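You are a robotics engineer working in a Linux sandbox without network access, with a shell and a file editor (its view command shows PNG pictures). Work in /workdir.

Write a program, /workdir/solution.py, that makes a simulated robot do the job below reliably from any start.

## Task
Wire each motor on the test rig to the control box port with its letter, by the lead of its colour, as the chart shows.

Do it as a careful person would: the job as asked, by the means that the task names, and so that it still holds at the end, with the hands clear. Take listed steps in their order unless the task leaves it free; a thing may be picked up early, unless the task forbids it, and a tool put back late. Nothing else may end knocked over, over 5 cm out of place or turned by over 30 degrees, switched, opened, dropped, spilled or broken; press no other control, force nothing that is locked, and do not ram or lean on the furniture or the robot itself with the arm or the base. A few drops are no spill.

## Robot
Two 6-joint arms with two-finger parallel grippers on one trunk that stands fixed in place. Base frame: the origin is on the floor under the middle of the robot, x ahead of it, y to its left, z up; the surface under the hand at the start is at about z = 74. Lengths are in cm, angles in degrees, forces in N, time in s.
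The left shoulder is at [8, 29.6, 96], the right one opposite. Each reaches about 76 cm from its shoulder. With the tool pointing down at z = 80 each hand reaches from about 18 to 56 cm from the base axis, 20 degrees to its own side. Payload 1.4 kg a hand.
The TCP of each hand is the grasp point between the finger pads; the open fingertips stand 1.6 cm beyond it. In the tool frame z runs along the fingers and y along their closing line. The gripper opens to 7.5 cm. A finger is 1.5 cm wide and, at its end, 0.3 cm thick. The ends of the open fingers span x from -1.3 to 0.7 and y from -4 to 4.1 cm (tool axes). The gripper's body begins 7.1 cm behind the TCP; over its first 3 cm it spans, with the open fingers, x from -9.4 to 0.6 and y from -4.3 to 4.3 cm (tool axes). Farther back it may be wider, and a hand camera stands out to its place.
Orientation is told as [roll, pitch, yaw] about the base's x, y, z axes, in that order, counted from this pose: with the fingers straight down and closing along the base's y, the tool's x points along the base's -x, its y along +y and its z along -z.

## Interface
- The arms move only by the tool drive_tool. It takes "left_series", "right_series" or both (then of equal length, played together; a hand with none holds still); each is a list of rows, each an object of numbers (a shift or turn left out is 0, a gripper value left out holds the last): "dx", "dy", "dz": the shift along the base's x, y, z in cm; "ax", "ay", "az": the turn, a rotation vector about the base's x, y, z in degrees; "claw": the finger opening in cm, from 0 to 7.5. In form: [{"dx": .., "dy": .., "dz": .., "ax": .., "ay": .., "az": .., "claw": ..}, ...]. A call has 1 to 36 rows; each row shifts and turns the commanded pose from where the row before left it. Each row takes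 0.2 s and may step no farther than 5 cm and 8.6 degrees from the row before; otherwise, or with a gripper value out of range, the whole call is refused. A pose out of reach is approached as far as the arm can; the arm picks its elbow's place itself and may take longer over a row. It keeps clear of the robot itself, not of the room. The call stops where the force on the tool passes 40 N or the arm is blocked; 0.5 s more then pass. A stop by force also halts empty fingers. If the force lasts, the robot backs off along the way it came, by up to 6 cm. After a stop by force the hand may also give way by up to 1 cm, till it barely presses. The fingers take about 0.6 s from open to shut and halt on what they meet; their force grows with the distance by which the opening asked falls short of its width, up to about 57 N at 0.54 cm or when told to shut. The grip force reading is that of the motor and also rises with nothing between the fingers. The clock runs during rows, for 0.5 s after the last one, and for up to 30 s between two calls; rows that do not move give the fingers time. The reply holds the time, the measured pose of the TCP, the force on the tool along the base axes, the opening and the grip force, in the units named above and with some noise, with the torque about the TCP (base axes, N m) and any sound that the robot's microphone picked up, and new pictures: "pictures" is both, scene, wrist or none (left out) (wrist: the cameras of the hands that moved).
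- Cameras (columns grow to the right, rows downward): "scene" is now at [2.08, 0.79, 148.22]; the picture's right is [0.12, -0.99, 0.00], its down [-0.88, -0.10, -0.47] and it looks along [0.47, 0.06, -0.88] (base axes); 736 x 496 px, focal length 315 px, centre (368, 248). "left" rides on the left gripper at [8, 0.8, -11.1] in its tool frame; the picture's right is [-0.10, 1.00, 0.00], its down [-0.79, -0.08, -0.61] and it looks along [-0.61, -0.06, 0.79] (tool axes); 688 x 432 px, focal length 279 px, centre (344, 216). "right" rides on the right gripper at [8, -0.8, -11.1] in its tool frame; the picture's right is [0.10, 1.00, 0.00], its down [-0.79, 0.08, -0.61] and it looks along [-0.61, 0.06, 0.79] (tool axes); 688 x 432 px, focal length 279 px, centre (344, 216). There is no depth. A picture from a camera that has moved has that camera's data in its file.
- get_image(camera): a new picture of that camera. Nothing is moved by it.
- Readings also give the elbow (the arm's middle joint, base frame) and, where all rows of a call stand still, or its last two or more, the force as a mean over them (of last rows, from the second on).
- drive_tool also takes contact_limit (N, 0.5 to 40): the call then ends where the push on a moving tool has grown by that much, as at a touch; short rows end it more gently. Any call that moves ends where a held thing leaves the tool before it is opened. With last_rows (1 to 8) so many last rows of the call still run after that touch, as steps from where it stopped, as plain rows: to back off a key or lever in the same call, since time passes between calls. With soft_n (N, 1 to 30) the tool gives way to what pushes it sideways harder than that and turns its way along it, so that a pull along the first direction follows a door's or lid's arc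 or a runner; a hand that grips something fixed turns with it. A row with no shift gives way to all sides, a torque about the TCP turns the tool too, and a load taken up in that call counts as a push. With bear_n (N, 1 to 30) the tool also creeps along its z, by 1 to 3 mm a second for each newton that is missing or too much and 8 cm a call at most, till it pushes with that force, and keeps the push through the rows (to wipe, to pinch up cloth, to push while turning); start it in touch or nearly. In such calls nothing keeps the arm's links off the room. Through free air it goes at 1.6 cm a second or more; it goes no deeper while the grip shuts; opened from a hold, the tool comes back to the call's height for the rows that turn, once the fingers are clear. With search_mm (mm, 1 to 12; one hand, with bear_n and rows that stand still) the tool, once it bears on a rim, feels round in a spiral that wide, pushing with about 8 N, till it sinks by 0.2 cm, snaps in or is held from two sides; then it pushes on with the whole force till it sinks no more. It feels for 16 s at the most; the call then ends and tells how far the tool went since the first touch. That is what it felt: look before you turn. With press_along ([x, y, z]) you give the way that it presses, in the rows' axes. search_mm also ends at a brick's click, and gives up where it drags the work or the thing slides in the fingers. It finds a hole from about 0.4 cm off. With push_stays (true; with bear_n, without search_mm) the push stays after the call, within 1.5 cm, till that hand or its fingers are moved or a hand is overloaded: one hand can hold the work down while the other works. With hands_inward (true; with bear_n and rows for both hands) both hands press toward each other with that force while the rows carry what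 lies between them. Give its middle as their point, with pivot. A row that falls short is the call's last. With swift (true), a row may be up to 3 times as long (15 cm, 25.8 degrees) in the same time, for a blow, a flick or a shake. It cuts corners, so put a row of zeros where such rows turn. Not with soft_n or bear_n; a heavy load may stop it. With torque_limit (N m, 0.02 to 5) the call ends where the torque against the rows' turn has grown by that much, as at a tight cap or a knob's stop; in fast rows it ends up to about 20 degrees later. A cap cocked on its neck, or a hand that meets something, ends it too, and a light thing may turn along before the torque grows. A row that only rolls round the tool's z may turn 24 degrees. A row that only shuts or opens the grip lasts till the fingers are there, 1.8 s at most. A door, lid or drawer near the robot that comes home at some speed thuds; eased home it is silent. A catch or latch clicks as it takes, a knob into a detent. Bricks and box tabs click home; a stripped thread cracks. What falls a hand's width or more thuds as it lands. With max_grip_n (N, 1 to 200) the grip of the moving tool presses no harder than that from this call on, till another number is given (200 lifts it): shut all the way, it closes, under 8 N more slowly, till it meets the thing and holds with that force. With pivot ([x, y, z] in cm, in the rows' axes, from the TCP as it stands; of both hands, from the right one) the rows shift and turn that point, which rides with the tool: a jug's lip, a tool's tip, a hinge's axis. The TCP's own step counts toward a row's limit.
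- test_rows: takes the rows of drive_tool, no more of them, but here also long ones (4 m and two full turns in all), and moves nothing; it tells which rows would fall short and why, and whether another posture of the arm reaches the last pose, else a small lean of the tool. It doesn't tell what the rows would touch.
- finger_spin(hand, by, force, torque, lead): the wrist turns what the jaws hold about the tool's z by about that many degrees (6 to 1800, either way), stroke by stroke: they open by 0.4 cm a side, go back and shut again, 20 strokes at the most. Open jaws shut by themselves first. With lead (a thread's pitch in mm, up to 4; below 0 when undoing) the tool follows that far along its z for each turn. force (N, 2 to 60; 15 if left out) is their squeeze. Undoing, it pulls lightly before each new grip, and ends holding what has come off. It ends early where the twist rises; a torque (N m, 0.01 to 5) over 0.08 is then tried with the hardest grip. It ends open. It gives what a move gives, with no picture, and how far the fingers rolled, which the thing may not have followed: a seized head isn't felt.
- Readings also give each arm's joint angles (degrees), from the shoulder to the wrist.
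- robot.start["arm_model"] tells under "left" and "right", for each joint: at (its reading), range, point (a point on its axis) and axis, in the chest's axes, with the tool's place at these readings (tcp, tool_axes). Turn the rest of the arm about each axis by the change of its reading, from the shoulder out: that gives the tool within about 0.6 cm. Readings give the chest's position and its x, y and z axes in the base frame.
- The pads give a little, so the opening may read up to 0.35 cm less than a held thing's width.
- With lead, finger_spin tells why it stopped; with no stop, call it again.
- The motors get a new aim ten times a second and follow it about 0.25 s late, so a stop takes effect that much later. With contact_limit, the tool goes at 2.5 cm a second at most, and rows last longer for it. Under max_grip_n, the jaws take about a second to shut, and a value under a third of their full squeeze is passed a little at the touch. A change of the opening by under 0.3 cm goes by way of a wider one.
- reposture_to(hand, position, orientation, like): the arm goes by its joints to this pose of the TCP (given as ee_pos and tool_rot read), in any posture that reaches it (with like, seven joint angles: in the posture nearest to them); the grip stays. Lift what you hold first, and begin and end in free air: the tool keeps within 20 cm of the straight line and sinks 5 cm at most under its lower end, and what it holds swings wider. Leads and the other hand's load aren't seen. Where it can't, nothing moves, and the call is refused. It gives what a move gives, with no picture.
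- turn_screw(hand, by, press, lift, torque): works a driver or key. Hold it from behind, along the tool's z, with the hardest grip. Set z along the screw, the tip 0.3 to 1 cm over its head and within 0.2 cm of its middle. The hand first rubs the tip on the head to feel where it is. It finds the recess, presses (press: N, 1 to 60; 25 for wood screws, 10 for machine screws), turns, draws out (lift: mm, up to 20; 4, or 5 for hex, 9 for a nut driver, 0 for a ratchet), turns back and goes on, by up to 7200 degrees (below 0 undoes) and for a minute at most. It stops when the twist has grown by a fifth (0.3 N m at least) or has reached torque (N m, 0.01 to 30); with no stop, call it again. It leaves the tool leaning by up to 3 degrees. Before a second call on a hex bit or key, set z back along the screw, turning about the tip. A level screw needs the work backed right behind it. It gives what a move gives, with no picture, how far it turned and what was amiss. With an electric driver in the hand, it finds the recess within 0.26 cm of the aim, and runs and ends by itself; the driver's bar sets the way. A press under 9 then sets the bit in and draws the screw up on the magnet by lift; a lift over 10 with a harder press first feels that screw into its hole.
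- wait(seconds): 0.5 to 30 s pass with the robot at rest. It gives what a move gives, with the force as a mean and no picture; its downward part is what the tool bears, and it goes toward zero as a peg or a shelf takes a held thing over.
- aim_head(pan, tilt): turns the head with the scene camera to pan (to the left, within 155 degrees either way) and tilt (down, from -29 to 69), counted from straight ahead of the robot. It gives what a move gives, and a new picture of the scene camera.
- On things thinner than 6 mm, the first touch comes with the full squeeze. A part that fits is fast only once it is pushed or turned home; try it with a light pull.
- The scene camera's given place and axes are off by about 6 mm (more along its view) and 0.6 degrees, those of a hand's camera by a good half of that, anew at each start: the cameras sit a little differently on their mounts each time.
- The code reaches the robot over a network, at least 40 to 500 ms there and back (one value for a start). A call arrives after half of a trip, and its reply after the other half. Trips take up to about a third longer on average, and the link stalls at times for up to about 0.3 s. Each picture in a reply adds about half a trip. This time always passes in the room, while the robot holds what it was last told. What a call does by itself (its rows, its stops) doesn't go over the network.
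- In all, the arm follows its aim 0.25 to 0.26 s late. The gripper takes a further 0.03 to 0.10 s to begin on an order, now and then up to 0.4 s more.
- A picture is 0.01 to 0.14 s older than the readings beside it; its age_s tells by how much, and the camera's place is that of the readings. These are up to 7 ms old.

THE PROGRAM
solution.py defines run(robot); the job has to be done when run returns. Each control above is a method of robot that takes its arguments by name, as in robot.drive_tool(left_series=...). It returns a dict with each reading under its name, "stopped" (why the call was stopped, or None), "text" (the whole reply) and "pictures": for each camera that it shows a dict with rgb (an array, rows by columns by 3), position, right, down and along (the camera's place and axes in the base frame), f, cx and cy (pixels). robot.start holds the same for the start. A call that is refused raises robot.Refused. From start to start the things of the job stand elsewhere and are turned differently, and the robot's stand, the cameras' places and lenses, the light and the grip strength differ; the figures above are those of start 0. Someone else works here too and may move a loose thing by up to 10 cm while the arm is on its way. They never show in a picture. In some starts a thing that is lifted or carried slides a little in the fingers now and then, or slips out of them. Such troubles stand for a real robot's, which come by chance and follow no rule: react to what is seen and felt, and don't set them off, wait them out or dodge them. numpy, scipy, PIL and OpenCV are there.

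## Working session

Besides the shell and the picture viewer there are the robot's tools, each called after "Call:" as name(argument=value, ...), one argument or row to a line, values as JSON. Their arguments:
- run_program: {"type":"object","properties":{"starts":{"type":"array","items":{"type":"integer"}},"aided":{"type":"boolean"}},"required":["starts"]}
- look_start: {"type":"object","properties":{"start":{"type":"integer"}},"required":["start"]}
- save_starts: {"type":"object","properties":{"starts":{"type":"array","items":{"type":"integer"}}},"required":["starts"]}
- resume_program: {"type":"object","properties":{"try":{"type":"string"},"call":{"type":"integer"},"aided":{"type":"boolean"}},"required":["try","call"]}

Start 0 reads:
t: 0.0
left_ee_pos: [31.97, 23.05, 98.69]
left_tool_rot: [-0.2, 0.2, 0.1]
left_force: [-0.2, 0.1, 0.4]
left_moment: [0.0, -0.02, -0.02]
left_gripper_width: 7.5
left_finger_force: 0.0
left_joint angles: [12.8, 8.8, 0.0, 93.6, 77.8, 89.7, 12.9]
left_elbow: [11.9, 28.68, 122.11]
right_ee_pos: [26.39, -7.11, 98.71]
right_tool_rot: [0.0, -0.1, 0.0]
right_force: [-0.2, -0.6, 0.0]
right_moment: [0.0, 0.02, -0.02]
right_gripper_width: 7.5
right_finger_force: 0.0
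right_joint angles: [42.8, 14.3, 0.0, 86.8, 78.8, 90.0, 42.7]
right_elbow: [12.28, -24.22, 121.59]
chest position: [0.01, -0.01, 95.99]
chest axes: [[1.0, 0.0, 0.0], [0.0, 1.0, 0.0], [0.0, 0.0, 1.0]]
head pan, tilt: [6.7, 61.8]
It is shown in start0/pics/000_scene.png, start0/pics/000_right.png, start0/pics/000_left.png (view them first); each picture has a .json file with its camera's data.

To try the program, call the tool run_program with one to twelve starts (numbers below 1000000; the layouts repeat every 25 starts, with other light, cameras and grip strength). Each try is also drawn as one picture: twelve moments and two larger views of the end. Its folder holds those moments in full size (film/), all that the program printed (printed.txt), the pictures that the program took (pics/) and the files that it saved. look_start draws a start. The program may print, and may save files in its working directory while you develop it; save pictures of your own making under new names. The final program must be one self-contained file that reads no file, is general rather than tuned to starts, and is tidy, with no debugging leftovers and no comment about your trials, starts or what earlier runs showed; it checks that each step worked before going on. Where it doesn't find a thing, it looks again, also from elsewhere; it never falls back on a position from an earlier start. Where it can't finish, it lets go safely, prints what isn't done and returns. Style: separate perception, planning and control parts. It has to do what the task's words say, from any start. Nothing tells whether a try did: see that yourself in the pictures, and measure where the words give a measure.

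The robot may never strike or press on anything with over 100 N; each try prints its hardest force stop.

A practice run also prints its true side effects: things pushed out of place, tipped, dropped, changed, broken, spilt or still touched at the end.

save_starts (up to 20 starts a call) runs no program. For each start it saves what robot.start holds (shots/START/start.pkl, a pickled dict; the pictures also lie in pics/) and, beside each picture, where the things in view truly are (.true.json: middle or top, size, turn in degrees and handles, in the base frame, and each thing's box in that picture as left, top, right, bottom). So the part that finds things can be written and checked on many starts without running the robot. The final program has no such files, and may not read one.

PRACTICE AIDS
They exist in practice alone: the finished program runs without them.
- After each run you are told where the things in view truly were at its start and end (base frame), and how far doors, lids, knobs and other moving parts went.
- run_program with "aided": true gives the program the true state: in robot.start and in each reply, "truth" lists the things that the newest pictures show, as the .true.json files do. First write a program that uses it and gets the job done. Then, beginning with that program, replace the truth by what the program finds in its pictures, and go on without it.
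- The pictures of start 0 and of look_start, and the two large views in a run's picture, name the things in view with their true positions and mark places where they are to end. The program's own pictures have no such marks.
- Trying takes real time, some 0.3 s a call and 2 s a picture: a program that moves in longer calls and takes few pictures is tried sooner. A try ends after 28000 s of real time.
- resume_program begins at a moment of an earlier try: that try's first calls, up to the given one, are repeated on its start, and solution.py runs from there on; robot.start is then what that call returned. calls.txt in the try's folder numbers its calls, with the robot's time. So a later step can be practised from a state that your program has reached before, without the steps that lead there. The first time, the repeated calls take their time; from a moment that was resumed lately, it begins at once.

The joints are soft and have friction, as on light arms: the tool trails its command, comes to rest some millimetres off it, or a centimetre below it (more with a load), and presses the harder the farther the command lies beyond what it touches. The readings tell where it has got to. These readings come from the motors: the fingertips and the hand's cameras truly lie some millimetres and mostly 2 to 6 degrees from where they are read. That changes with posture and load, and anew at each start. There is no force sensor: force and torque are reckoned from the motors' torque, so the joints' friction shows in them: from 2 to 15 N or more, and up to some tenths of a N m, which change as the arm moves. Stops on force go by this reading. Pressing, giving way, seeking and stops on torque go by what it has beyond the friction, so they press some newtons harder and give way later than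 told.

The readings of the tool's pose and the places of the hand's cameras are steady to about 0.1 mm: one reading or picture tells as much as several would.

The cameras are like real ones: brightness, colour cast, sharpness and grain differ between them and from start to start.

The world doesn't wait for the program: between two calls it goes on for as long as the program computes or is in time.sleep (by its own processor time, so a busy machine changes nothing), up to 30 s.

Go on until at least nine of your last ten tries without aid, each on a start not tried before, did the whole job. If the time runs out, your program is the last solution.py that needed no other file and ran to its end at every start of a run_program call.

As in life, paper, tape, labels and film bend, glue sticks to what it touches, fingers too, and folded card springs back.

```bash
cd /workdir; ls -laR . | head -50; cat start0/pics/*.json; nproc; free -g; python3 -c "import cv2, scipy, numpy; print(cv2.__version__, scipy.__version__, numpy.__version__)"
```

```text
.:
total 16
drwxr-xr-x  4 agent agent 4096 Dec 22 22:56 .
drwxr-xr-x 22 root  root  4096 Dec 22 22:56 ..
drwxr-xr-x  2 agent agent 4096 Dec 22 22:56 pics
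drwxr-xr-x  3 agent agent 4096 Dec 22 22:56 start0

./pics:
total 8
drwxr-xr-x 2 agent agent 4096 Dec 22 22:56 .
drwxr-xr-x 4 agent agent 4096 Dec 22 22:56 ..

./start0:
total 12
drwxr-xr-x 3 agent agent 4096 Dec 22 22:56 .
drwxr-xr-x 4 agent agent 4096 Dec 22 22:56 ..
drwxr-xr-x 2 agent agent 4096 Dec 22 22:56 pics

./start0/pics:
total 1412
drwxr-xr-x 2 agent agent   4096 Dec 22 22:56 .
drwxr-xr-x 3 agent agent   4096 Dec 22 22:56 ..
-rw-r--r-- 1 agent agent    198 Jan  1  1970 000_left.json
-rw-r--r-- 1 agent agent 438155 Jan  1  1970 000_left.png
-rw-r--r-- 1 agent agent    196 Jan  1  1970 000_right.json
-rw-r--r-- 1 agent agent 425216 Jan  1  1970 000_right.png
-rw-r--r-- 1 agent agent    194 Jan  1  1970 000_scene.json
-rw-r--r-- 1 agent agent 560752 Jan  1  1970 000_scene.png
{"position": [23.93, 23.91, 109.78], "right": [0.0959, 0.9954, -0.0052], "down": [0.7901, -0.0729, 0.6086], "along": [0.6054, -0.0625, -0.7935], "f": 278.8, "cx": 344.0, "cy": 216.0, "age_s": 0.023}{"position": [18.33, -7.89, 109.78], "right": [-0.0972, 0.9953, -0.0006], "down": [0.7867, 0.0772, 0.6125], "along": [0.6096, 0.059, -0.7905], "f": 278.8, "cx": 344.0, "cy": 216.0, "age_s": 0.019}{"position": [2.08, 0.79, 148.22], "right": [0.1169, -0.9931, 0.0], "down": [-0.8757, -0.1031, -0.4718], "along": [0.4686, 0.0551, -0.8817], "f": 315.2, "cx": 368.0, "cy": 248.0, "age_s": 0.028}2
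               total        used        free      shared  buff/cache   available
Mem:               3           0           3           0           0           3
Swap:              0           0           0
4.12.0 1.16.1 2.3.5
```

View /workdir/start0/pics/000_scene.png

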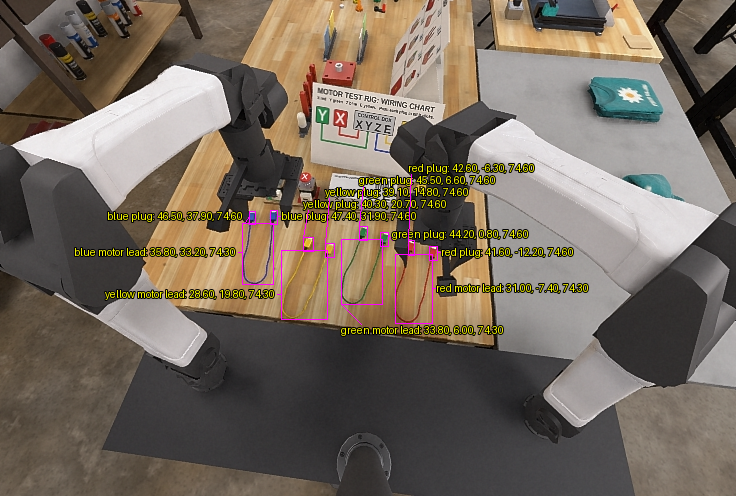

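View /workdir/start0/pics/000_right.png

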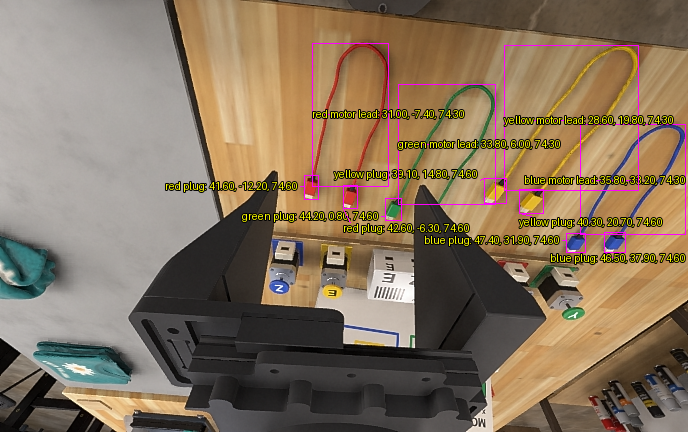

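View /workdir/start0/pics/000_left.png

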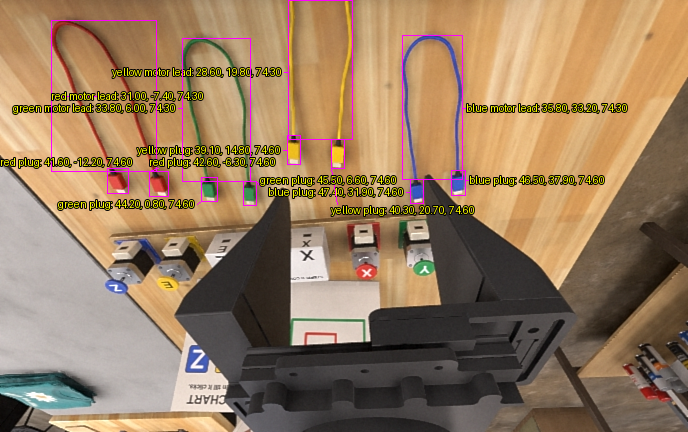

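Call:
save_starts(
  starts=[0,1,2,3,4,5,6,7,8,9,10,11],
)

```text
shots/0: start.pkl, pics/000_scene.true.json, pics/000_right.true.json, pics/000_left.true.json
shots/1: start.pkl, pics/000_scene.true.json, pics/000_right.true.json, pics/000_left.true.json
shots/2: start.pkl, pics/000_scene.true.json, pics/000_right.true.json, pics/000_left.true.json
shots/3: start.pkl, pics/000_scene.true.json, pics/000_right.true.json, pics/000_left.true.json
shots/4: start.pkl, pics/000_scene.true.json, pics/000_right.true.json, pics/000_left.true.json
shots/5: start.pkl, pics/000_scene.true.json, pics/000_right.true.json, pics/000_left.true.json
shots/6: start.pkl, pics/000_scene.true.json, pics/000_right.true.json, pics/000_left.true.json
shots/7: start.pkl, pics/000_scene.true.json, pics/000_right.true.json, pics/000_left.true.json
shots/8: start.pkl, pics/000_scene.true.json, pics/000_right.true.json, pics/000_left.true.json
shots/9: start.pkl, pics/000_scene.true.json, pics/000_right.true.json, pics/000_left.true.json
shots/10: start.pkl, pics/000_scene.true.json, pics/000_right.true.json, pics/000_left.true.json
shots/11: start.pkl, pics/000_scene.true.json, pics/000_right.true.json, pics/000_left.true.json
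```

Call:
look_start(
  start=1,
)

```text
t: 0.0
left_ee_pos: [33.6, 20.61, 98.7]
left_tool_rot: [-0.4, 0.2, -0.1]
left_force: [0.7, 0.4, 1.3]
left_moment: [-0.03, -0.02, 0.0]
left_gripper_width: 7.49
left_finger_force: 0.2
left_joint angles: [16.2, 13.5, 0.0, 87.9, 78.7, 89.6, 16.1]
left_elbow: [13.81, 27.71, 121.7]
right_ee_pos: [24.99, -10.8, 102.59]
right_tool_rot: [0.3, 0.1, 0.0]
right_force: [0.5, -0.4, -0.2]
right_moment: [0.0, 0.03, 0.02]
right_gripper_width: 7.49
right_finger_force: 0.0
right_joint angles: [39.2, 7.4, 0.0, 86.3, 86.2, 89.7, 39.2]
right_elbow: [10.2, -26.62, 122.19]
chest position: [-0.0, -0.01, 96.02]
chest axes: [[1.0, -0.0002, 0.0], [0.0002, 1.0, 0.0], [0.0, 0.0, 1.0]]
head pan, tilt: [14.8, 65.0]
pictures: runs/002_start1/pics/000_scene.png, runs/002_start1/pics/000_right.png, runs/002_start1/pics/000_left.png
```

```bash
cd /workdir; cat shots/0/pics/000_scene.true.json; echo; cat shots/0/pics/000_left.true.json; echo; python3 -c "
import pickle
d=pickle.load(open('shots/0/start.pkl','rb'))
for k,v in d.items():
    if k=='pictures':
        for c,p in v.items(): print(c,{a:(b if a!='rgb' else b.shape) for a,b in p.items()})
    else: print(k,repr(v))
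"; ls shots/0/pics
```

```text
{"time_s": 0.0, "things": [{"name": "blue motor lead", "centre": [35.8, 33.2, 74.3], "corners": [[45.3, 31.6, 74.6], [44.4, 37.5, 74.6], [28.4, 33.9, 74.2], [28.7, 30.1, 74.2]], "top_z": 74.6, "box": [242, 223, 273, 284]}, {"name": "blue plug", "centre": [46.5, 37.9, 74.6], "size": [1.6, 1.2, 4.2], "yaw": -81.0, "tilt": 90, "foot_top_z": [74.0, 75.2], "box": [249, 211, 255, 224]}, {"name": "blue plug", "centre": [47.4, 31.9, 74.6], "size": [1.6, 1.2, 4.2], "yaw": -81.0, "tilt": 90, "foot_top_z": [74.0, 75.2], "box": [270, 210, 277, 224]}, {"name": "yellow motor lead", "centre": [28.6, 19.8, 74.3], "corners": [[38.2, 21.1, 74.6], [21.8, 22.9, 74.2], [20.9, 19.3, 74.2], [37.1, 15.2, 74.6]], "top_z": 74.6, "box": [281, 250, 327, 319]}, {"name": "yellow plug", "centre": [40.3, 20.7, 74.6], "size": [1.6, 1.2, 4.2], "yaw": -101.0, "tilt": 90, "foot_top_z": [74.0, 75.2], "box": [303, 237, 313, 251]}, {"name": "yellow plug", "centre": [39.1, 14.8, 74.6], "size": [1.6, 1.2, 4.2], "yaw": -101.0, "tilt": 90, "foot_top_z": [74.0, 75.2], "box": [325, 243, 334, 257]}, {"name": "green motor lead", "centre": [33.8, 6.0, 74.3], "corners": [[43.4, 7.1, 74.6], [27.1, 9.3, 74.2], [26.0, 5.7, 74.2], [42.2, 1.2, 74.6]], "top_z": 74.6, "box": [341, 239, 382, 304]}, {"name": "green plug", "centre": [45.5, 6.6, 74.6], "size": [1.6, 1.2, 4.2], "yaw": -102.0, "tilt": 90, "foot_top_z": [74.0, 75.2], "box": [359, 226, 367, 240]}, {"name": "green plug", "centre": [44.2, 0.8, 74.6], "size": [1.6, 1.2, 4.2], "yaw": -102.0, "tilt": 90, "foot_top_z": [74.0, 75.2], "box": [380, 232, 388, 246]}, {"name": "red motor lead", "centre": [31.0, -7.4, 74.3], "corners": [[40.5, -6.0, 74.6], [24.2, -4.4, 74.2], [23.2, -8.0, 74.2], [39.5, -11.9, 74.6]], "top_z": 74.6, "box": [395, 254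, 432, 323]}, {"name": "red plug", "centre": [42.6, -6.3, 74.6], "size": [1.6, 1.2, 4.2], "yaw": -100.0, "tilt": 90, "foot_top_z": [74.0, 75.2], "box": [408, 240, 414, 255]}, {"name": "red plug", "centre": [41.6, -12.2, 74.6], "size": [1.6, 1.2, 4.2], "yaw": -100.0, "tilt": 90, "foot_top_z": [74.0, 75.2], "box": [429, 246, 437, 260]}]}
{"time_s": 0.0, "things": [{"name": "blue motor lead", "centre": [35.8, 33.2, 74.3], "corners": [[45.3, 31.6, 74.6], [44.4, 37.5, 74.6], [28.4, 33.9, 74.2], [28.7, 30.1, 74.2]], "top_z": 74.6, "box": [402, 35, 462, 179]}, {"name": "blue plug", "centre": [46.5, 37.9, 74.6], "size": [1.6, 1.2, 4.2], "yaw": -81.0, "tilt": 90, "foot_top_z": [74.0, 75.2], "box": [451, 170, 465, 195]}, {"name": "blue plug", "centre": [47.4, 31.9, 74.6], "size": [1.6, 1.2, 4.2], "yaw": -81.0, "tilt": 90, "foot_top_z": [74.0, 75.2], "box": [410, 179, 423, 203]}, {"name": "yellow motor lead", "centre": [28.6, 19.8, 74.3], "corners": [[38.2, 21.1, 74.6], [21.8, 22.9, 74.2], [20.9, 19.3, 74.2], [37.1, 15.2, 74.6]], "top_z": 74.6, "box": [288, 0, 352, 139]}, {"name": "yellow plug", "centre": [40.3, 20.7, 74.6], "size": [1.6, 1.2, 4.2], "yaw": -101.0, "tilt": 90, "foot_top_z": [74.0, 75.2], "box": [331, 139, 344, 168]}, {"name": "yellow plug", "centre": [39.1, 14.8, 74.6], "size": [1.6, 1.2, 4.2], "yaw": -101.0, "tilt": 90, "foot_top_z": [74.0, 75.2], "box": [287, 135, 300, 164]}, {"name": "green motor lead", "centre": [33.8, 6.0, 74.3], "corners": [[43.4, 7.1, 74.6], [27.1, 9.3, 74.2], [26.0, 5.7, 74.2], [42.2, 1.2, 74.6]], "top_z": 74.6, "box": [182, 38, 250, 181]}, {"name": "green plug", "centre": [45.5, 6.6, 74.6], "size": [1.6, 1.2, 4.2], "yaw": -102.0, "tilt": 90, "foot_top_z": [74.0, 75.2], "box": [243, 181, 256, 205]}, {"name": "green plug", "centre": [44.2, 0.8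, 74.6], "size": [1.6, 1.2, 4.2], "yaw": -102.0, "tilt": 90, "foot_top_z": [74.0, 75.2], "box": [201, 177, 217, 201]}, {"name": "red motor lead", "centre": [31.0, -7.4, 74.3], "corners": [[40.5, -6.0, 74.6], [24.2, -4.4, 74.2], [23.2, -8.0, 74.2], [39.5, -11.9, 74.6]], "top_z": 74.6, "box": [51, 20, 156, 171]}, {"name": "red plug", "centre": [42.6, -6.3, 74.6], "size": [1.6, 1.2, 4.2], "yaw": -100.0, "tilt": 90, "foot_top_z": [74.0, 75.2], "box": [149, 171, 168, 196]}, {"name": "red plug", "centre": [41.6, -12.2, 74.6], "size": [1.6, 1.2, 4.2], "yaw": -100.0, "tilt": 90, "foot_top_z": [74.0, 75.2], "box": [107, 168, 128, 193]}]}
stopped None
text 't: 0.0\nleft_ee_pos: [31.97, 23.05, 98.69]\nleft_tool_rot: [-0.2, 0.2, 0.1]\nleft_force: [-0.2, 0.1, 0.4]\nleft_moment: [0.0, -0.02, -0.02]\nleft_gripper_width: 7.5\nleft_finger_force: 0.0\nleft_joint angles: [12.8, 8.8, 0.0, 93.6, 77.8, 89.7, 12.9]\nleft_elbow: [11.9, 28.68, 122.11]\nright_ee_pos: [26.39, -7.11, 98.71]\nright_tool_rot: [0.0, -0.1, 0.0]\nright_force: [-0.2, -0.6, 0.0]\nright_moment: [0.0, 0.02, -0.02]\nright_gripper_width: 7.5\nright_finger_force: 0.0\nright_joint angles: [42.8, 14.3, 0.0, 86.8, 78.8, 90.0, 42.7]\nright_elbow: [12.28, -24.22, 121.59]\nchest position: [0.01, -0.01, 95.99]\nchest axes: [[1.0, 0.0, 0.0], [0.0, 1.0, 0.0], [0.0, 0.0, 1.0]]\nhead pan, tilt: [6.7, 61.8]'
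t 0.0
left_ee_pos [31.97, 23.05, 98.69]
left_tool_rot [-0.2, 0.2, 0.1]
left_force [-0.2, 0.1, 0.4]
left_moment [0.0, -0.02, -0.02]
left_gripper_width 7.5
left_finger_force 0.0
left_joint angles [12.8, 8.8, 0.0, 93.6, 77.8, 89.7, 12.9]
left_elbow [11.9, 28.68, 122.11]
right_ee_pos [26.39, -7.11, 98.71]
right_tool_rot [0.0, -0.1, 0.0]
right_force [-0.2, -0.6, 0.0]
right_moment [0.0, 0.02, -0.02]
right_gripper_width 7.5
right_finger_force 0.0
right_joint angles [42.8, 14.3, 0.0, 86.8, 78.8, 90.0, 42.7]
right_elbow [12.28, -24.22, 121.59]
chest position [0.01, -0.01, 95.99]
chest axes [[1.0, 0.0, 0.0], [0.0, 1.0, 0.0], [0.0, 0.0, 1.0]]
head pan, tilt [6.7, 61.8]
scene {'position': array([  2.08,   0.79, 148.22]), 'right': array([ 0.1169, -0.9931,  0.    ]), 'down': array([-0.8757, -0.1031, -0.4718]), 'along': array([ 0.4686,  0.0551, -0.8817]), 'f': 315.2, 'cx': 368.0, 'cy': 248.0, 'age_s': 0.028, 'rgb': (496, 736, 3)}
right {'position': array([ 18.33,  -7.89, 109.78]), 'right': array([-9.720e-02,  9.953e-01, -6.000e-04]), 'down': array([0.7867, 0.0772, 0.6125]), 'along': array([ 0.6096,  0.059 , -0.7905]), 'f': 278.8, 'cx': 344.0, 'cy': 216.0, 'age_s': 0.019, 'rgb': (432, 688, 3)}
left {'position': array([ 23.93,  23.91, 109.78]), 'right': array([ 0.0959,  0.9954, -0.0052]), 'down': array([ 0.7901, -0.0729,  0.6086]), 'along': array([ 0.6054, -0.0625, -0.7935]), 'f': 278.8, 'cx': 344.0, 'cy': 216.0, 'age_s': 0.023, 'rgb': (432, 688, 3)}
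arm_model {'left': {'at': [12.76, 8.76, 0.0, 93.62, 77.8, 89.73, 12.86], 'range': [[-148.0, 173.0], [-88.0, 118.0], [0.0, 0.0], [2.0, 175.0], [-88.0, 88.0], [2.0, 178.0], [-118.0, 118.0]], 'point': [[6.0, 30.0, -4.09], [7.95, 29.56, 0.0], [7.95, 29.56, 0.0], [11.87, 28.67, 26.09], [36.46, 23.1, 26.7], [40.3, 22.24, 19.29], [36.43, 23.1, 15.77]], 'axis': [[0.0, 0.0, -1.0], [0.2208, 0.9753, 0.0], [0.0, 0.0, 0.0], [0.2208, 0.9753, 0.0], [0.2208, 0.9753, 0.0], [0.9753, -0.2208, -0.0031], [0.0041, 0.0039, 1.0]], 'slides': [False, False, False, False, False, False, False], 'tcp': [31.98, 23.04, 2.69], 'tool_axes': [[-1.0, -0.0019, 0.0041], [-0.0019, 1.0, -0.0038], [-0.0041, -0.0039, -1.0]]}, 'right': {'at': [42.75, 14.32, 0.0, 86.81, 78.81, 90.04, 42.74], 'range': [[-148.0, 173.0], [-88.0, 118.0], [0.0, 0.0], [2.0, 175.0], [-88.0, 88.0], [2.0, 178.0], [-118.0, 118.0]], 'point': [[6.0, -30.0, -4.09], [7.47, -28.64, 0.0], [7.47, -28.64, 0.0], [12.26, -24.21, 25.58], [30.76, -7.1, 26.74], [33.67, -4.42, 19.34], [30.77, -7.1, 15.81]], 'axis': [[0.0, 0.0, 1.0], [-0.6788, 0.7343, 0.0], [0.0, 0.0, 0.0], [-0.6788, 0.7343, 0.0], [-0.6788, 0.7343, 0.0], [-0.7343, -0.6788, -0.0009], [0.0011, 0.0002, -1.0]], 'slides': [False, False, False, False, False, False, False], 'tcp': [26.39, -7.1, 2.7], 'tool_axes': [[-1.0, -0.0002, -0.0011], [-0.0002, 1.0, 0.0002], [0.0011, 0.0002, -1.0]]}}
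000_left.json
000_left.png
000_left.true.json
000_right.json
000_right.png
000_right.true.json
000_scene.json
000_scene.png
000_scene.true.json
```

View /workdir/runs/002_start1/pics/000_scene.png

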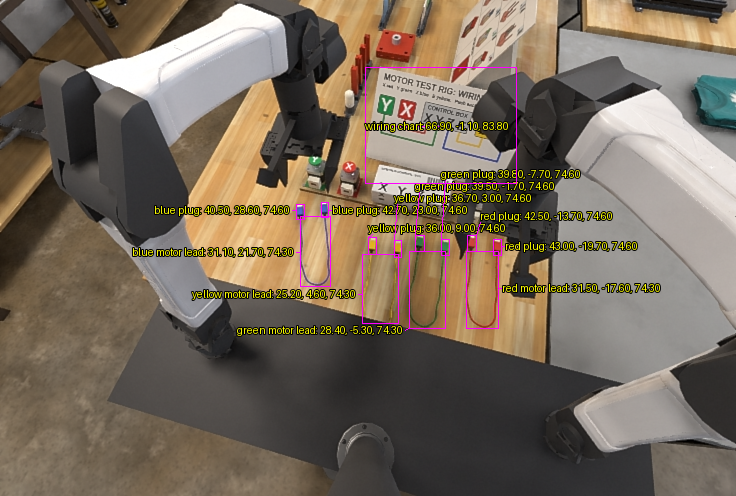

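View /workdir/shots/0/pics/000_scene.png

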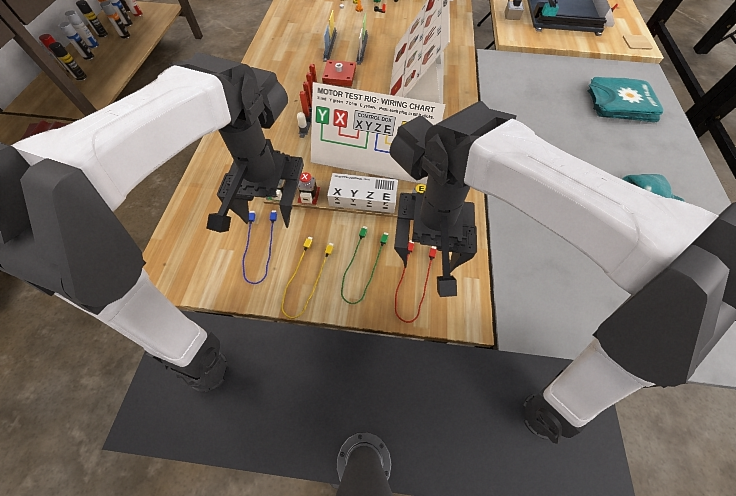

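```bash
cd /workdir; mkdir -p v; python3 -c "
import cv2, numpy as np
ims=[]
for s in range(12):
    im=cv2.imread(f'shots/{s}/pics/000_scene.png')
    ims.append(im[40:360,170:570])
cv2.imwrite('v/a.png',np.vstack([np.hstack(ims[i*4:i*4+4]) for i in range(3)]))
im=cv2.imread('shots/0/pics/000_scene.png')
cv2.imwrite('v/b.png',cv2.resize(im[70:270,260:480],None,fx=5,fy=5,interpolation=cv2.INTER_CUBIC))
im=cv2.imread('shots/0/pics/000_left.png')
cv2.imwrite('v/c.png',cv2.resize(im[130:330,90:490][::-1,::-1],None,fx=4,fy=4,interpolation=cv2.INTER_CUBIC))
"
```

```text
(no output)
```

View /workdir/v/a.png

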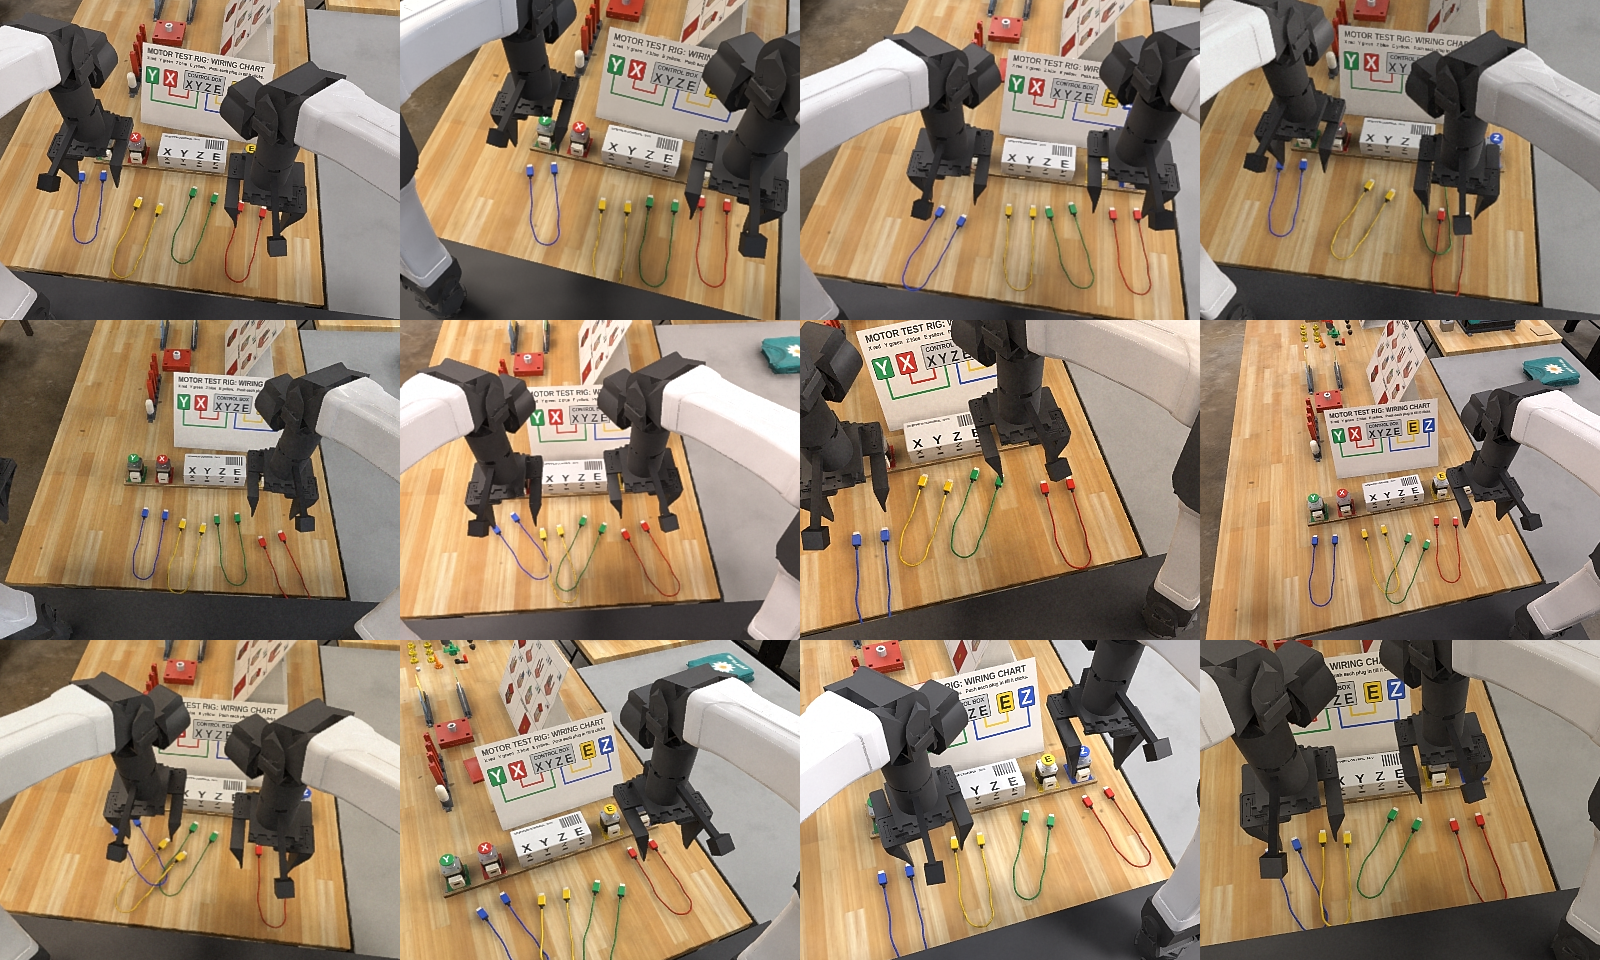

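View /workdir/v/b.png

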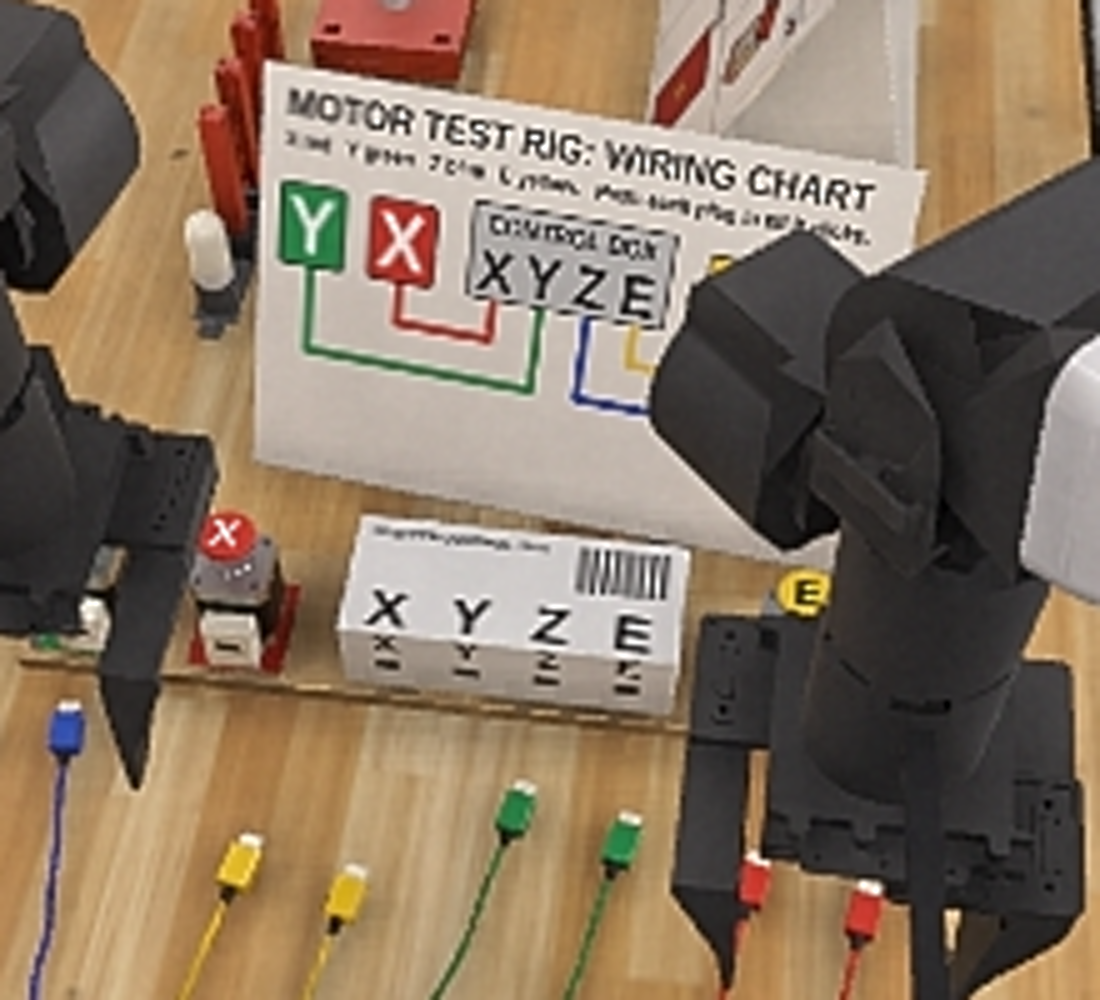

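View /workdir/v/c.png

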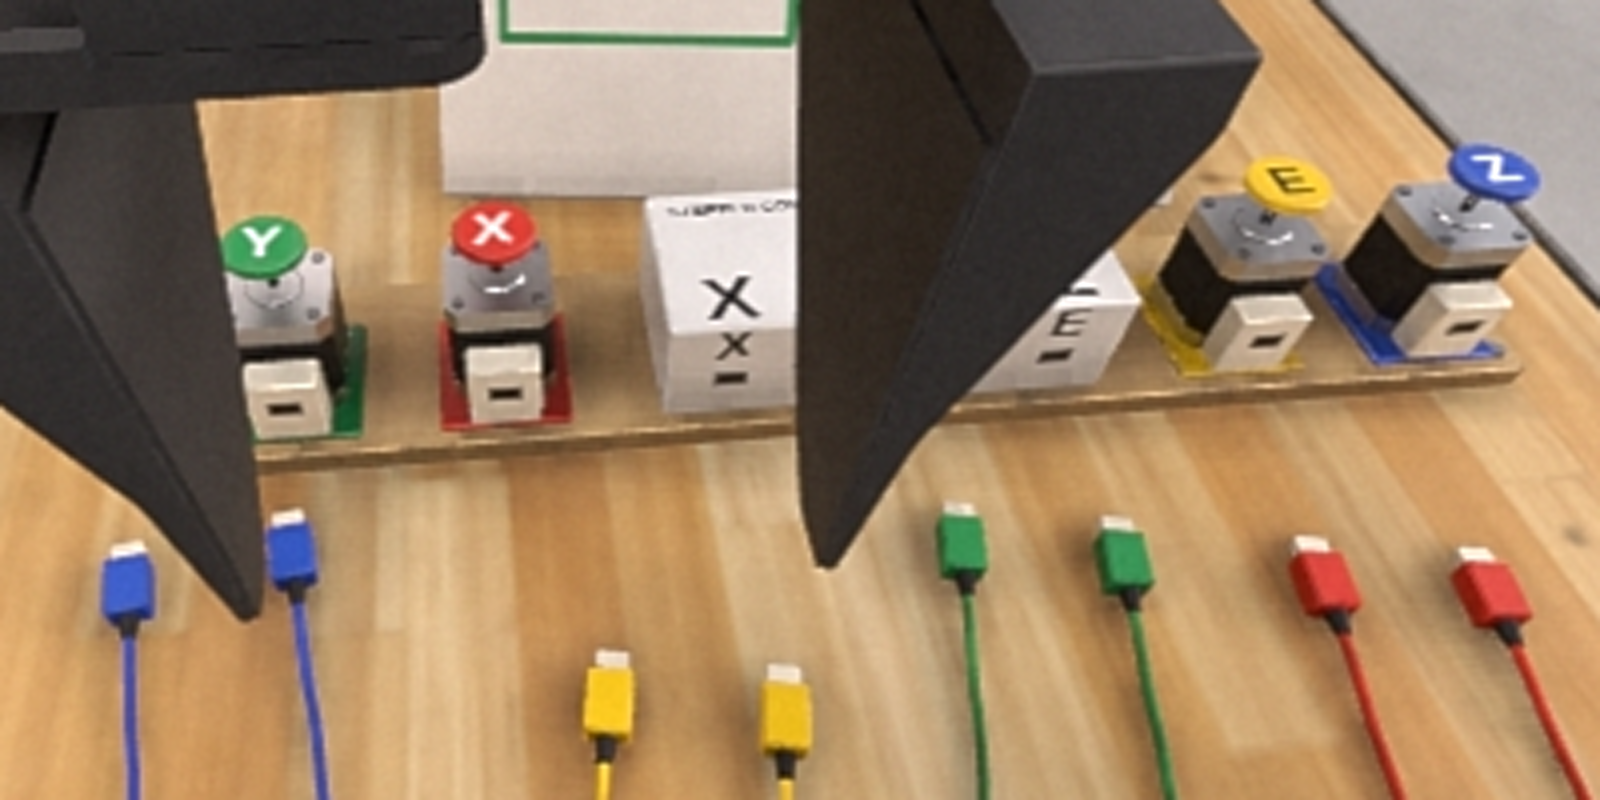

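Call:
save_starts(
  starts=[12,13,14,15,16,17,18,19,20,21,22,23,24],
)

```text
shots/12: start.pkl, pics/000_scene.true.json, pics/000_right.true.json, pics/000_left.true.json
shots/13: start.pkl, pics/000_scene.true.json, pics/000_right.true.json, pics/000_left.true.json
shots/14: start.pkl, pics/000_scene.true.json, pics/000_right.true.json, pics/000_left.true.json
shots/15: start.pkl, pics/000_scene.true.json, pics/000_right.true.json, pics/000_left.true.json
shots/16: start.pkl, pics/000_scene.true.json, pics/000_right.true.json, pics/000_left.true.json
shots/17: start.pkl, pics/000_scene.true.json, pics/000_right.true.json, pics/000_left.true.json
shots/18: start.pkl, pics/000_scene.true.json, pics/000_right.true.json, pics/000_left.true.json
shots/19: start.pkl, pics/000_scene.true.json, pics/000_right.true.json, pics/000_left.true.json
shots/20: start.pkl, pics/000_scene.true.json, pics/000_right.true.json, pics/000_left.true.json
shots/21: start.pkl, pics/000_scene.true.json, pics/000_right.true.json, pics/000_left.true.json
shots/22: start.pkl, pics/000_scene.true.json, pics/000_right.true.json, pics/000_left.true.json
shots/23: start.pkl, pics/000_scene.true.json, pics/000_right.true.json, pics/000_left.true.json
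shots/24: start.pkl, pics/000_scene.true.json, pics/000_right.true.json, pics/000_left.true.json
```

```bash
cd /workdir; python3 -c "
import cv2, numpy as np, json, pickle
ims=[]
for s in range(12,24):
    im=cv2.imread(f'shots/{s}/pics/000_scene.png')
    ims.append(im[40:360,170:570])
cv2.imwrite('v/a.png',np.vstack([np.hstack(ims[i*4:i*4+4]) for i in range(3)]))
for s in range(25):
    T={}
    for c in ['scene','left','right']:
        for t in json.load(open(f'shots/{s}/pics/000_{c}.true.json'))['things']:
            T[(t['name'],tuple(t['centre']))]=t
    d=pickle.load(open(f'shots/{s}/start.pkl','rb'))
    print(s,d['left_ee_pos'],d['right_ee_pos'],d['head pan, tilt'],d['pictures']['scene']['f'],d['pictures']['left']['f'],d['chest position'])
    print('   ',' '.join(f\"{k[0][0]}({k[1][0]},{k[1][1]},{k[1][2]},{t['yaw']+90:.0f})\" for k,t in sorted(T.items()) if 'plug' in k[0]))
    for k,t in T.items():
        if 'plug' not in k[0] and 'lead' not in k[0]: print('      ',{a:b for a,b in t.items() if a!='box'})
"
```

```text
0 [31.97, 23.05, 98.69] [26.39, -7.11, 98.71] [6.7, 61.8] 315.2 278.8 [0.01, -0.01, 95.99]
    b(46.5,37.9,74.6,9) b(47.4,31.9,74.6,9) g(44.2,0.8,74.6,-12) g(45.5,6.6,74.6,-12) r(41.6,-12.2,74.6,-10) r(42.6,-6.3,74.6,-10) y(39.1,14.8,74.6,-11) y(40.3,20.7,74.6,-11)
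1 [33.6, 20.61, 98.7] [24.99, -10.8, 102.59] [14.8, 65.0] 346.4 278.8 [-0.0, -0.01, 96.02]
    b(40.5,28.6,74.6,21) b(42.7,23.0,74.6,21) g(39.5,-1.7,74.6,3) g(39.8,-7.7,74.6,3) r(42.5,-13.7,74.6,5) r(43.0,-19.7,74.6,5) y(36.0,9.0,74.6,7) y(36.7,3.0,74.6,7)
       {'name': 'wiring chart', 'centre': [66.9, -1.1, 83.8], 'size': [36.0, 13.3, 19.6], 'yaw': -94.0, 'tilt': 0, 'foot_top_z': [74.0, 93.6]}
2 [30.54, 13.33, 98.66] [30.15, -14.26, 101.95] [7.6, 62.1] 340.5 278.8 [-0.01, -0.0, 95.99]
    b(37.2,14.9,74.6,-17) b(38.9,20.6,74.6,-17) g(42.7,-6.3,74.6,19) g(44.6,-12.0,74.6,19) r(44.5,-21.9,74.6,8) r(45.3,-27.8,74.6,8) y(41.8,3.7,74.6,5) y(42.2,-2.3,74.6,4)
3 [33.16, 21.56, 98.7] [26.95, -3.91, 98.7] [7.1, 63.1] 344.2 278.8 [-0.0, 0.0, 96.01]
    b(46.7,37.4,74.6,6) b(47.4,31.5,74.6,6) g(46.8,0.9,74.6,8) g(47.6,-5.1,74.6,8) r(37.1,-10.8,74.6,-3) r(37.4,-4.8,74.6,-3) y(41.3,8.1,74.6,-22) y(43.6,13.7,74.6,-22)
4 [26.96, 44.96, 98.4] [30.44, -13.48, 98.66] [3.0, 63.9] 286.3 278.8 [0.01, 0.01, 96.0]
    b(41.5,12.1,74.6,-5) b(42.0,18.1,74.6,-5) g(40.7,-3.2,74.6,8) g(41.5,-9.1,74.6,8) r(34.2,-16.0,74.6,19) r(36.1,-21.7,74.6,19) y(37.6,0.9,74.6,-10) y(38.7,6.8,74.6,-10)
5 [30.67, 12.93, 98.74] [31.51, -11.04, 98.65] [-3.6, 62.4] 302.0 278.8 [-0.01, -0.0, 96.01]
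    b(41.9,24.6,74.6,36) b(45.4,19.7,74.6,35) g(40.5,-4.2,74.6,-26) g(43.1,1.1,74.6,-25) r(38.2,-10.5,74.6,22) r(40.4,-16.0,74.6,22) y(39.6,11.9,74.6,12) y(40.4,7.2,74.7,14)
       {'name': 'wiring chart', 'centre': [70.3, -2.4, 83.8], 'size': [36.0, 13.3, 19.6], 'yaw': -90.0, 'tilt': 0, 'foot_top_z': [74.0, 93.6]}
6 [30.13, 14.13, 98.71] [31.09, -12.27, 98.7] [-13.0, 65.8] 367.9 278.8 [0.0, 0.01, 96.0]
    b(36.2,15.3,74.6,-3) b(36.6,21.3,74.6,-3) g(43.7,-11.5,74.6,-30) g(46.6,-6.3,74.6,-30) r(39.3,-27.1,74.6,-3) r(39.6,-21.1,74.6,-3) y(44.9,0.2,74.6,-27) y(47.6,5.5,74.6,-27)
       {'name': 'wiring chart', 'centre': [71.4, -6.3, 83.8], 'size': [36.0, 13.3, 19.6], 'yaw': -86.0, 'tilt': 0, 'foot_top_z': [74.0, 93.6]}
7 [30.26, 39.36, 98.54] [29.47, -26.15, 98.73] [-13.2, 59.0] 276.5 278.8 [0.0, 0.01, 96.01]
    b(45.0,8.2,74.6,-9) b(45.9,14.2,74.6,-9) g(37.4,-18.0,74.6,-36) g(40.8,-13.2,74.6,-32) r(43.2,-29.2,74.6,-14) r(44.7,-23.4,74.6,-14) y(44.9,-0.8,74.6,3) y(45.2,-6.9,74.6,2)
8 [30.48, 13.67, 98.63] [26.16, -8.06, 98.65] [6.0, 61.8] 323.8 278.8 [0.0, -0.02, 96.0]
    b(43.9,26.9,74.6,37) b(47.2,21.9,74.6,38) g(44.8,1.1,74.6,-24) g(47.1,6.7,74.6,-21) r(42.1,-10.9,74.6,2) r(42.4,-16.9,74.6,2) y(37.9,8.9,74.7,-34) y(41.2,13.8,74.6,-31)
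       {'name': 'wiring chart', 'centre': [69.9, 3.7, 83.8], 'size': [36.0, 13.3, 19.6], 'yaw': -90.0, 'tilt': 0, 'foot_top_z': [74.0, 93.6]}
9 [30.17, 39.32, 98.53] [29.74, -25.82, 101.21] [-22.6, 55.0] 356.7 278.8 [0.01, -0.01, 96.01]
    b(44.2,8.4,74.6,19) b(46.0,2.8,74.6,13) g(37.7,-22.8,74.6,-32) g(40.9,-17.7,74.6,-32) r(46.6,-29.9,74.6,3) r(46.9,-35.9,74.6,3) y(41.8,-10.6,74.6,-15) y(42.4,-4.8,74.6,-17)
10 [27.29, 1.09, 98.76] [33.11, -26.88, 101.91] [-16.0, 64.0] 365.5 278.8 [-0.0, 0.02, 96.01]
    b(36.2,14.8,74.6,1) b(36.3,8.8,74.6,1) g(39.4,-24.9,74.6,-27) g(42.2,-19.6,74.6,-27) r(42.0,-35.3,74.6,8) r(42.8,-41.2,74.6,8) y(39.3,-8.1,74.6,-6) y(40.0,-2.1,74.6,-6)
       {'name': 'wiring chart', 'centre': [65.9, -12.4, 83.8], 'size': [36.0, 13.3, 19.6], 'yaw': -88.0, 'tilt': 0, 'foot_top_z': [74.0, 93.6]}
11 [25.65, 9.05, 101.07] [31.1, -12.14, 98.71] [-8.6, 65.3] 363.3 278.8 [0.02, -0.01, 95.99]
    b(36.1,21.5,74.6,19) b(37.8,15.9,74.6,16) g(38.5,-10.7,74.6,-35) g(42.0,-5.8,74.6,-35) r(37.0,-19.1,74.6,4) r(37.4,-25.1,74.6,4) y(37.5,4.8,74.6,-5) y(38.5,10.2,74.6,-3)
       {'name': 'wiring chart', 'centre': [66.6, 4.2, 83.8], 'size': [36.0, 13.3, 19.6], 'yaw': -89.0, 'tilt': 0, 'foot_top_z': [74.0, 93.6]}
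12 [28.94, 42.31, 100.75] [30.63, -24.88, 102.5] [-27.3, 65.3] 277.0 278.8 [0.01, 0.0, 96.0]
    b(43.5,21.3,74.6,30) b(46.7,16.1,74.6,30) g(42.3,-13.2,74.6,-19) g(44.2,-7.6,74.6,-19) r(41.4,-23.2,74.6,20) r(43.5,-28.8,74.6,20) y(40.2,-0.1,74.6,-22) y(42.4,5.4,74.6,-21)
13 [28.77, 42.24, 98.36] [22.74, -49.69, 98.62] [-4.0, 65.5] 348.5 278.8 [-0.01, -0.01, 96.0]
    b(35.5,8.9,74.6,-20) b(37.5,14.5,74.6,-20) g(44.9,-19.4,74.6,-17) g(46.7,-13.6,74.6,-17) r(45.1,-25.0,74.6,10) r(46.2,-30.9,74.6,10) y(47.5,4.4,74.6,5) y(48.0,-1.6,74.6,5)
14 [24.71, 47.51, 103.25] [27.28, -44.47, 98.42] [7.4, 64.0] 285.0 278.8 [-0.02, -0.02, 96.0]
    b(43.6,29.7,74.6,29) b(46.4,24.4,74.6,28) g(42.4,-8.5,74.6,1) g(42.4,-2.5,74.6,1) r(37.2,-16.1,74.6,26) r(39.8,-21.5,74.6,26) y(39.1,9.3,74.6,-4) y(41.3,12.1,74.6,-13)
15 [33.46, 20.75, 98.71] [31.27, -11.38, 98.68] [9.2, 63.9] 290.3 278.8 [0.01, 0.01, 96.0]
    b(42.2,20.8,74.6,13) b(43.3,25.5,74.6,7) g(38.8,1.6,74.6,8) g(39.5,-4.3,74.6,7) r(34.2,-16.8,74.6,-33) r(37.6,-11.9,74.6,-30) y(41.4,8.8,74.6,-19) y(43.1,14.5,74.6,-14)
16 [26.9, 4.61, 98.8] [28.63, -17.13, 98.7] [1.0, 56.6] 340.9 278.8 [0.01, 0.01, 95.98]
    b(44.7,15.1,74.6,10) b(45.8,18.0,74.6,1) g(46.4,-10.3,74.6,0) g(46.4,-4.3,74.6,0) r(42.7,-26.0,74.6,-35) r(46.1,-21.0,74.6,-35) y(39.1,4.5,74.6,84) y(45.9,7.6,74.7,148)
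17 [33.76, 20.61, 98.7] [25.93, -8.47, 98.63] [6.8, 62.0] 364.8 278.8 [0.0, 0.0, 96.01]
    b(41.8,20.6,74.6,-31) b(44.9,25.8,74.6,-31) g(41.4,3.5,74.6,34) g(44.7,-1.5,74.6,34) r(40.8,-24.2,74.6,-12) r(42.0,-18.4,74.6,-12) y(45.7,10.7,74.6,17) y(47.4,5.0,74.6,17)
18 [28.25, 18.02, 103.17] [28.92, -41.61, 100.47] [8.7, 61.3] 276.9 278.8 [-0.0, 0.0, 95.99]
    b(40.5,28.7,74.6,-13) b(41.8,34.6,74.6,-13) g(39.2,-1.6,75.0,-2) g(41.2,5.0,74.6,1) r(45.1,-8.9,74.6,-13) r(46.3,-3.0,74.6,-16) y(43.0,16.7,74.6,7) y(43.7,10.7,74.6,7)
19 [29.37, 15.88, 98.73] [24.97, -10.73, 102.39] [20.0, 63.1] 287.5 278.8 [-0.01, 0.0, 96.0]
    b(42.6,22.5,74.6,-4) b(43.0,28.5,74.6,-4) g(43.3,1.9,74.6,-16) g(44.9,7.7,74.6,-16) r(42.6,-13.4,74.6,-22) r(44.8,-7.8,74.6,-22) y(37.3,4.2,74.6,-15) y(38.8,10.0,74.6,-15)
20 [26.46, 7.08, 98.71] [28.97, -16.7, 98.7] [-8.7, 61.3] 323.3 278.8 [-0.01, 0.01, 96.0]
    b(37.7,8.2,74.6,-28) b(40.5,13.5,74.6,-28) g(33.8,-7.8,74.6,24) g(36.2,-13.2,74.6,24) r(35.4,-21.4,74.6,25) r(37.9,-26.9,74.6,25) y(33.9,2.6,74.6,25) y(36.4,-2.8,74.6,25)
       {'name': 'wiring chart', 'centre': [68.1, -6.6, 83.8], 'size': [36.0, 13.3, 19.6], 'yaw': -91.0, 'tilt': 0, 'foot_top_z': [74.0, 93.6]}
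21 [26.98, 45.01, 98.5] [33.72, -20.6, 98.68] [5.1, 63.5] 373.4 278.8 [0.0, -0.01, 96.02]
    b(40.6,19.4,74.6,-14) b(42.1,25.2,74.6,-14) g(43.5,-6.4,74.6,10) g(44.5,-12.3,74.6,10) r(37.5,-18.7,74.6,18) r(39.3,-24.4,74.6,18) y(46.3,15.3,74.6,6) y(46.9,9.4,74.6,6)
22 [28.7, 42.19, 98.43] [29.32, -15.84, 98.72] [-3.4, 61.4] 274.6 278.8 [0.0, 0.0, 96.0]
    b(43.0,21.1,74.6,20) b(45.7,15.7,74.6,17) g(38.1,-13.2,74.6,26) g(40.7,-18.6,74.6,26) r(45.5,-35.7,74.6,-4) r(45.9,-29.7,74.6,-4) y(40.3,3.2,74.6,-18) y(45.5,8.5,74.6,-17)
23 [27.31, 1.15, 98.75] [32.01, -23.06, 98.69] [-18.9, 64.7] 289.1 278.8 [-0.01, -0.0, 95.98]
    b(34.7,5.3,74.6,-26) b(37.3,10.7,74.6,-26) g(42.3,-19.4,74.6,-10) g(45.0,-13.3,74.6,-13) r(40.9,-30.7,74.6,-12) r(42.2,-24.8,74.6,-12) y(42.2,-3.3,74.6,23) y(45.1,-8.7,74.6,28)
       {'name': 'wiring chart', 'centre': [71.7, -12.9, 83.8], 'size': [36.0, 13.3, 19.6], 'yaw': -85.0, 'tilt': 0, 'foot_top_z': [74.0, 93.6]}
24 [26.31, 7.66, 98.73] [30.6, -13.47, 98.75] [-4.6, 63.9] 311.0 278.8 [0.01, 0.0, 96.01]
    b(36.7,12.2,74.6,-27) b(39.5,17.5,74.6,-27) g(39.2,-4.5,74.6,31) g(42.3,-9.6,74.6,31) r(42.9,-31.4,74.6,-1) r(43.0,-25.4,74.6,-1) y(38.7,0.8,74.6,-30) y(41.8,6.0,74.6,-30)
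       {'name': 'wiring chart', 'centre': [68.2, -3.4, 83.8], 'size': [36.0, 13.3, 19.6], 'yaw': -95.0, 'tilt': 0, 'foot_top_z': [74.0, 93.6]}
```

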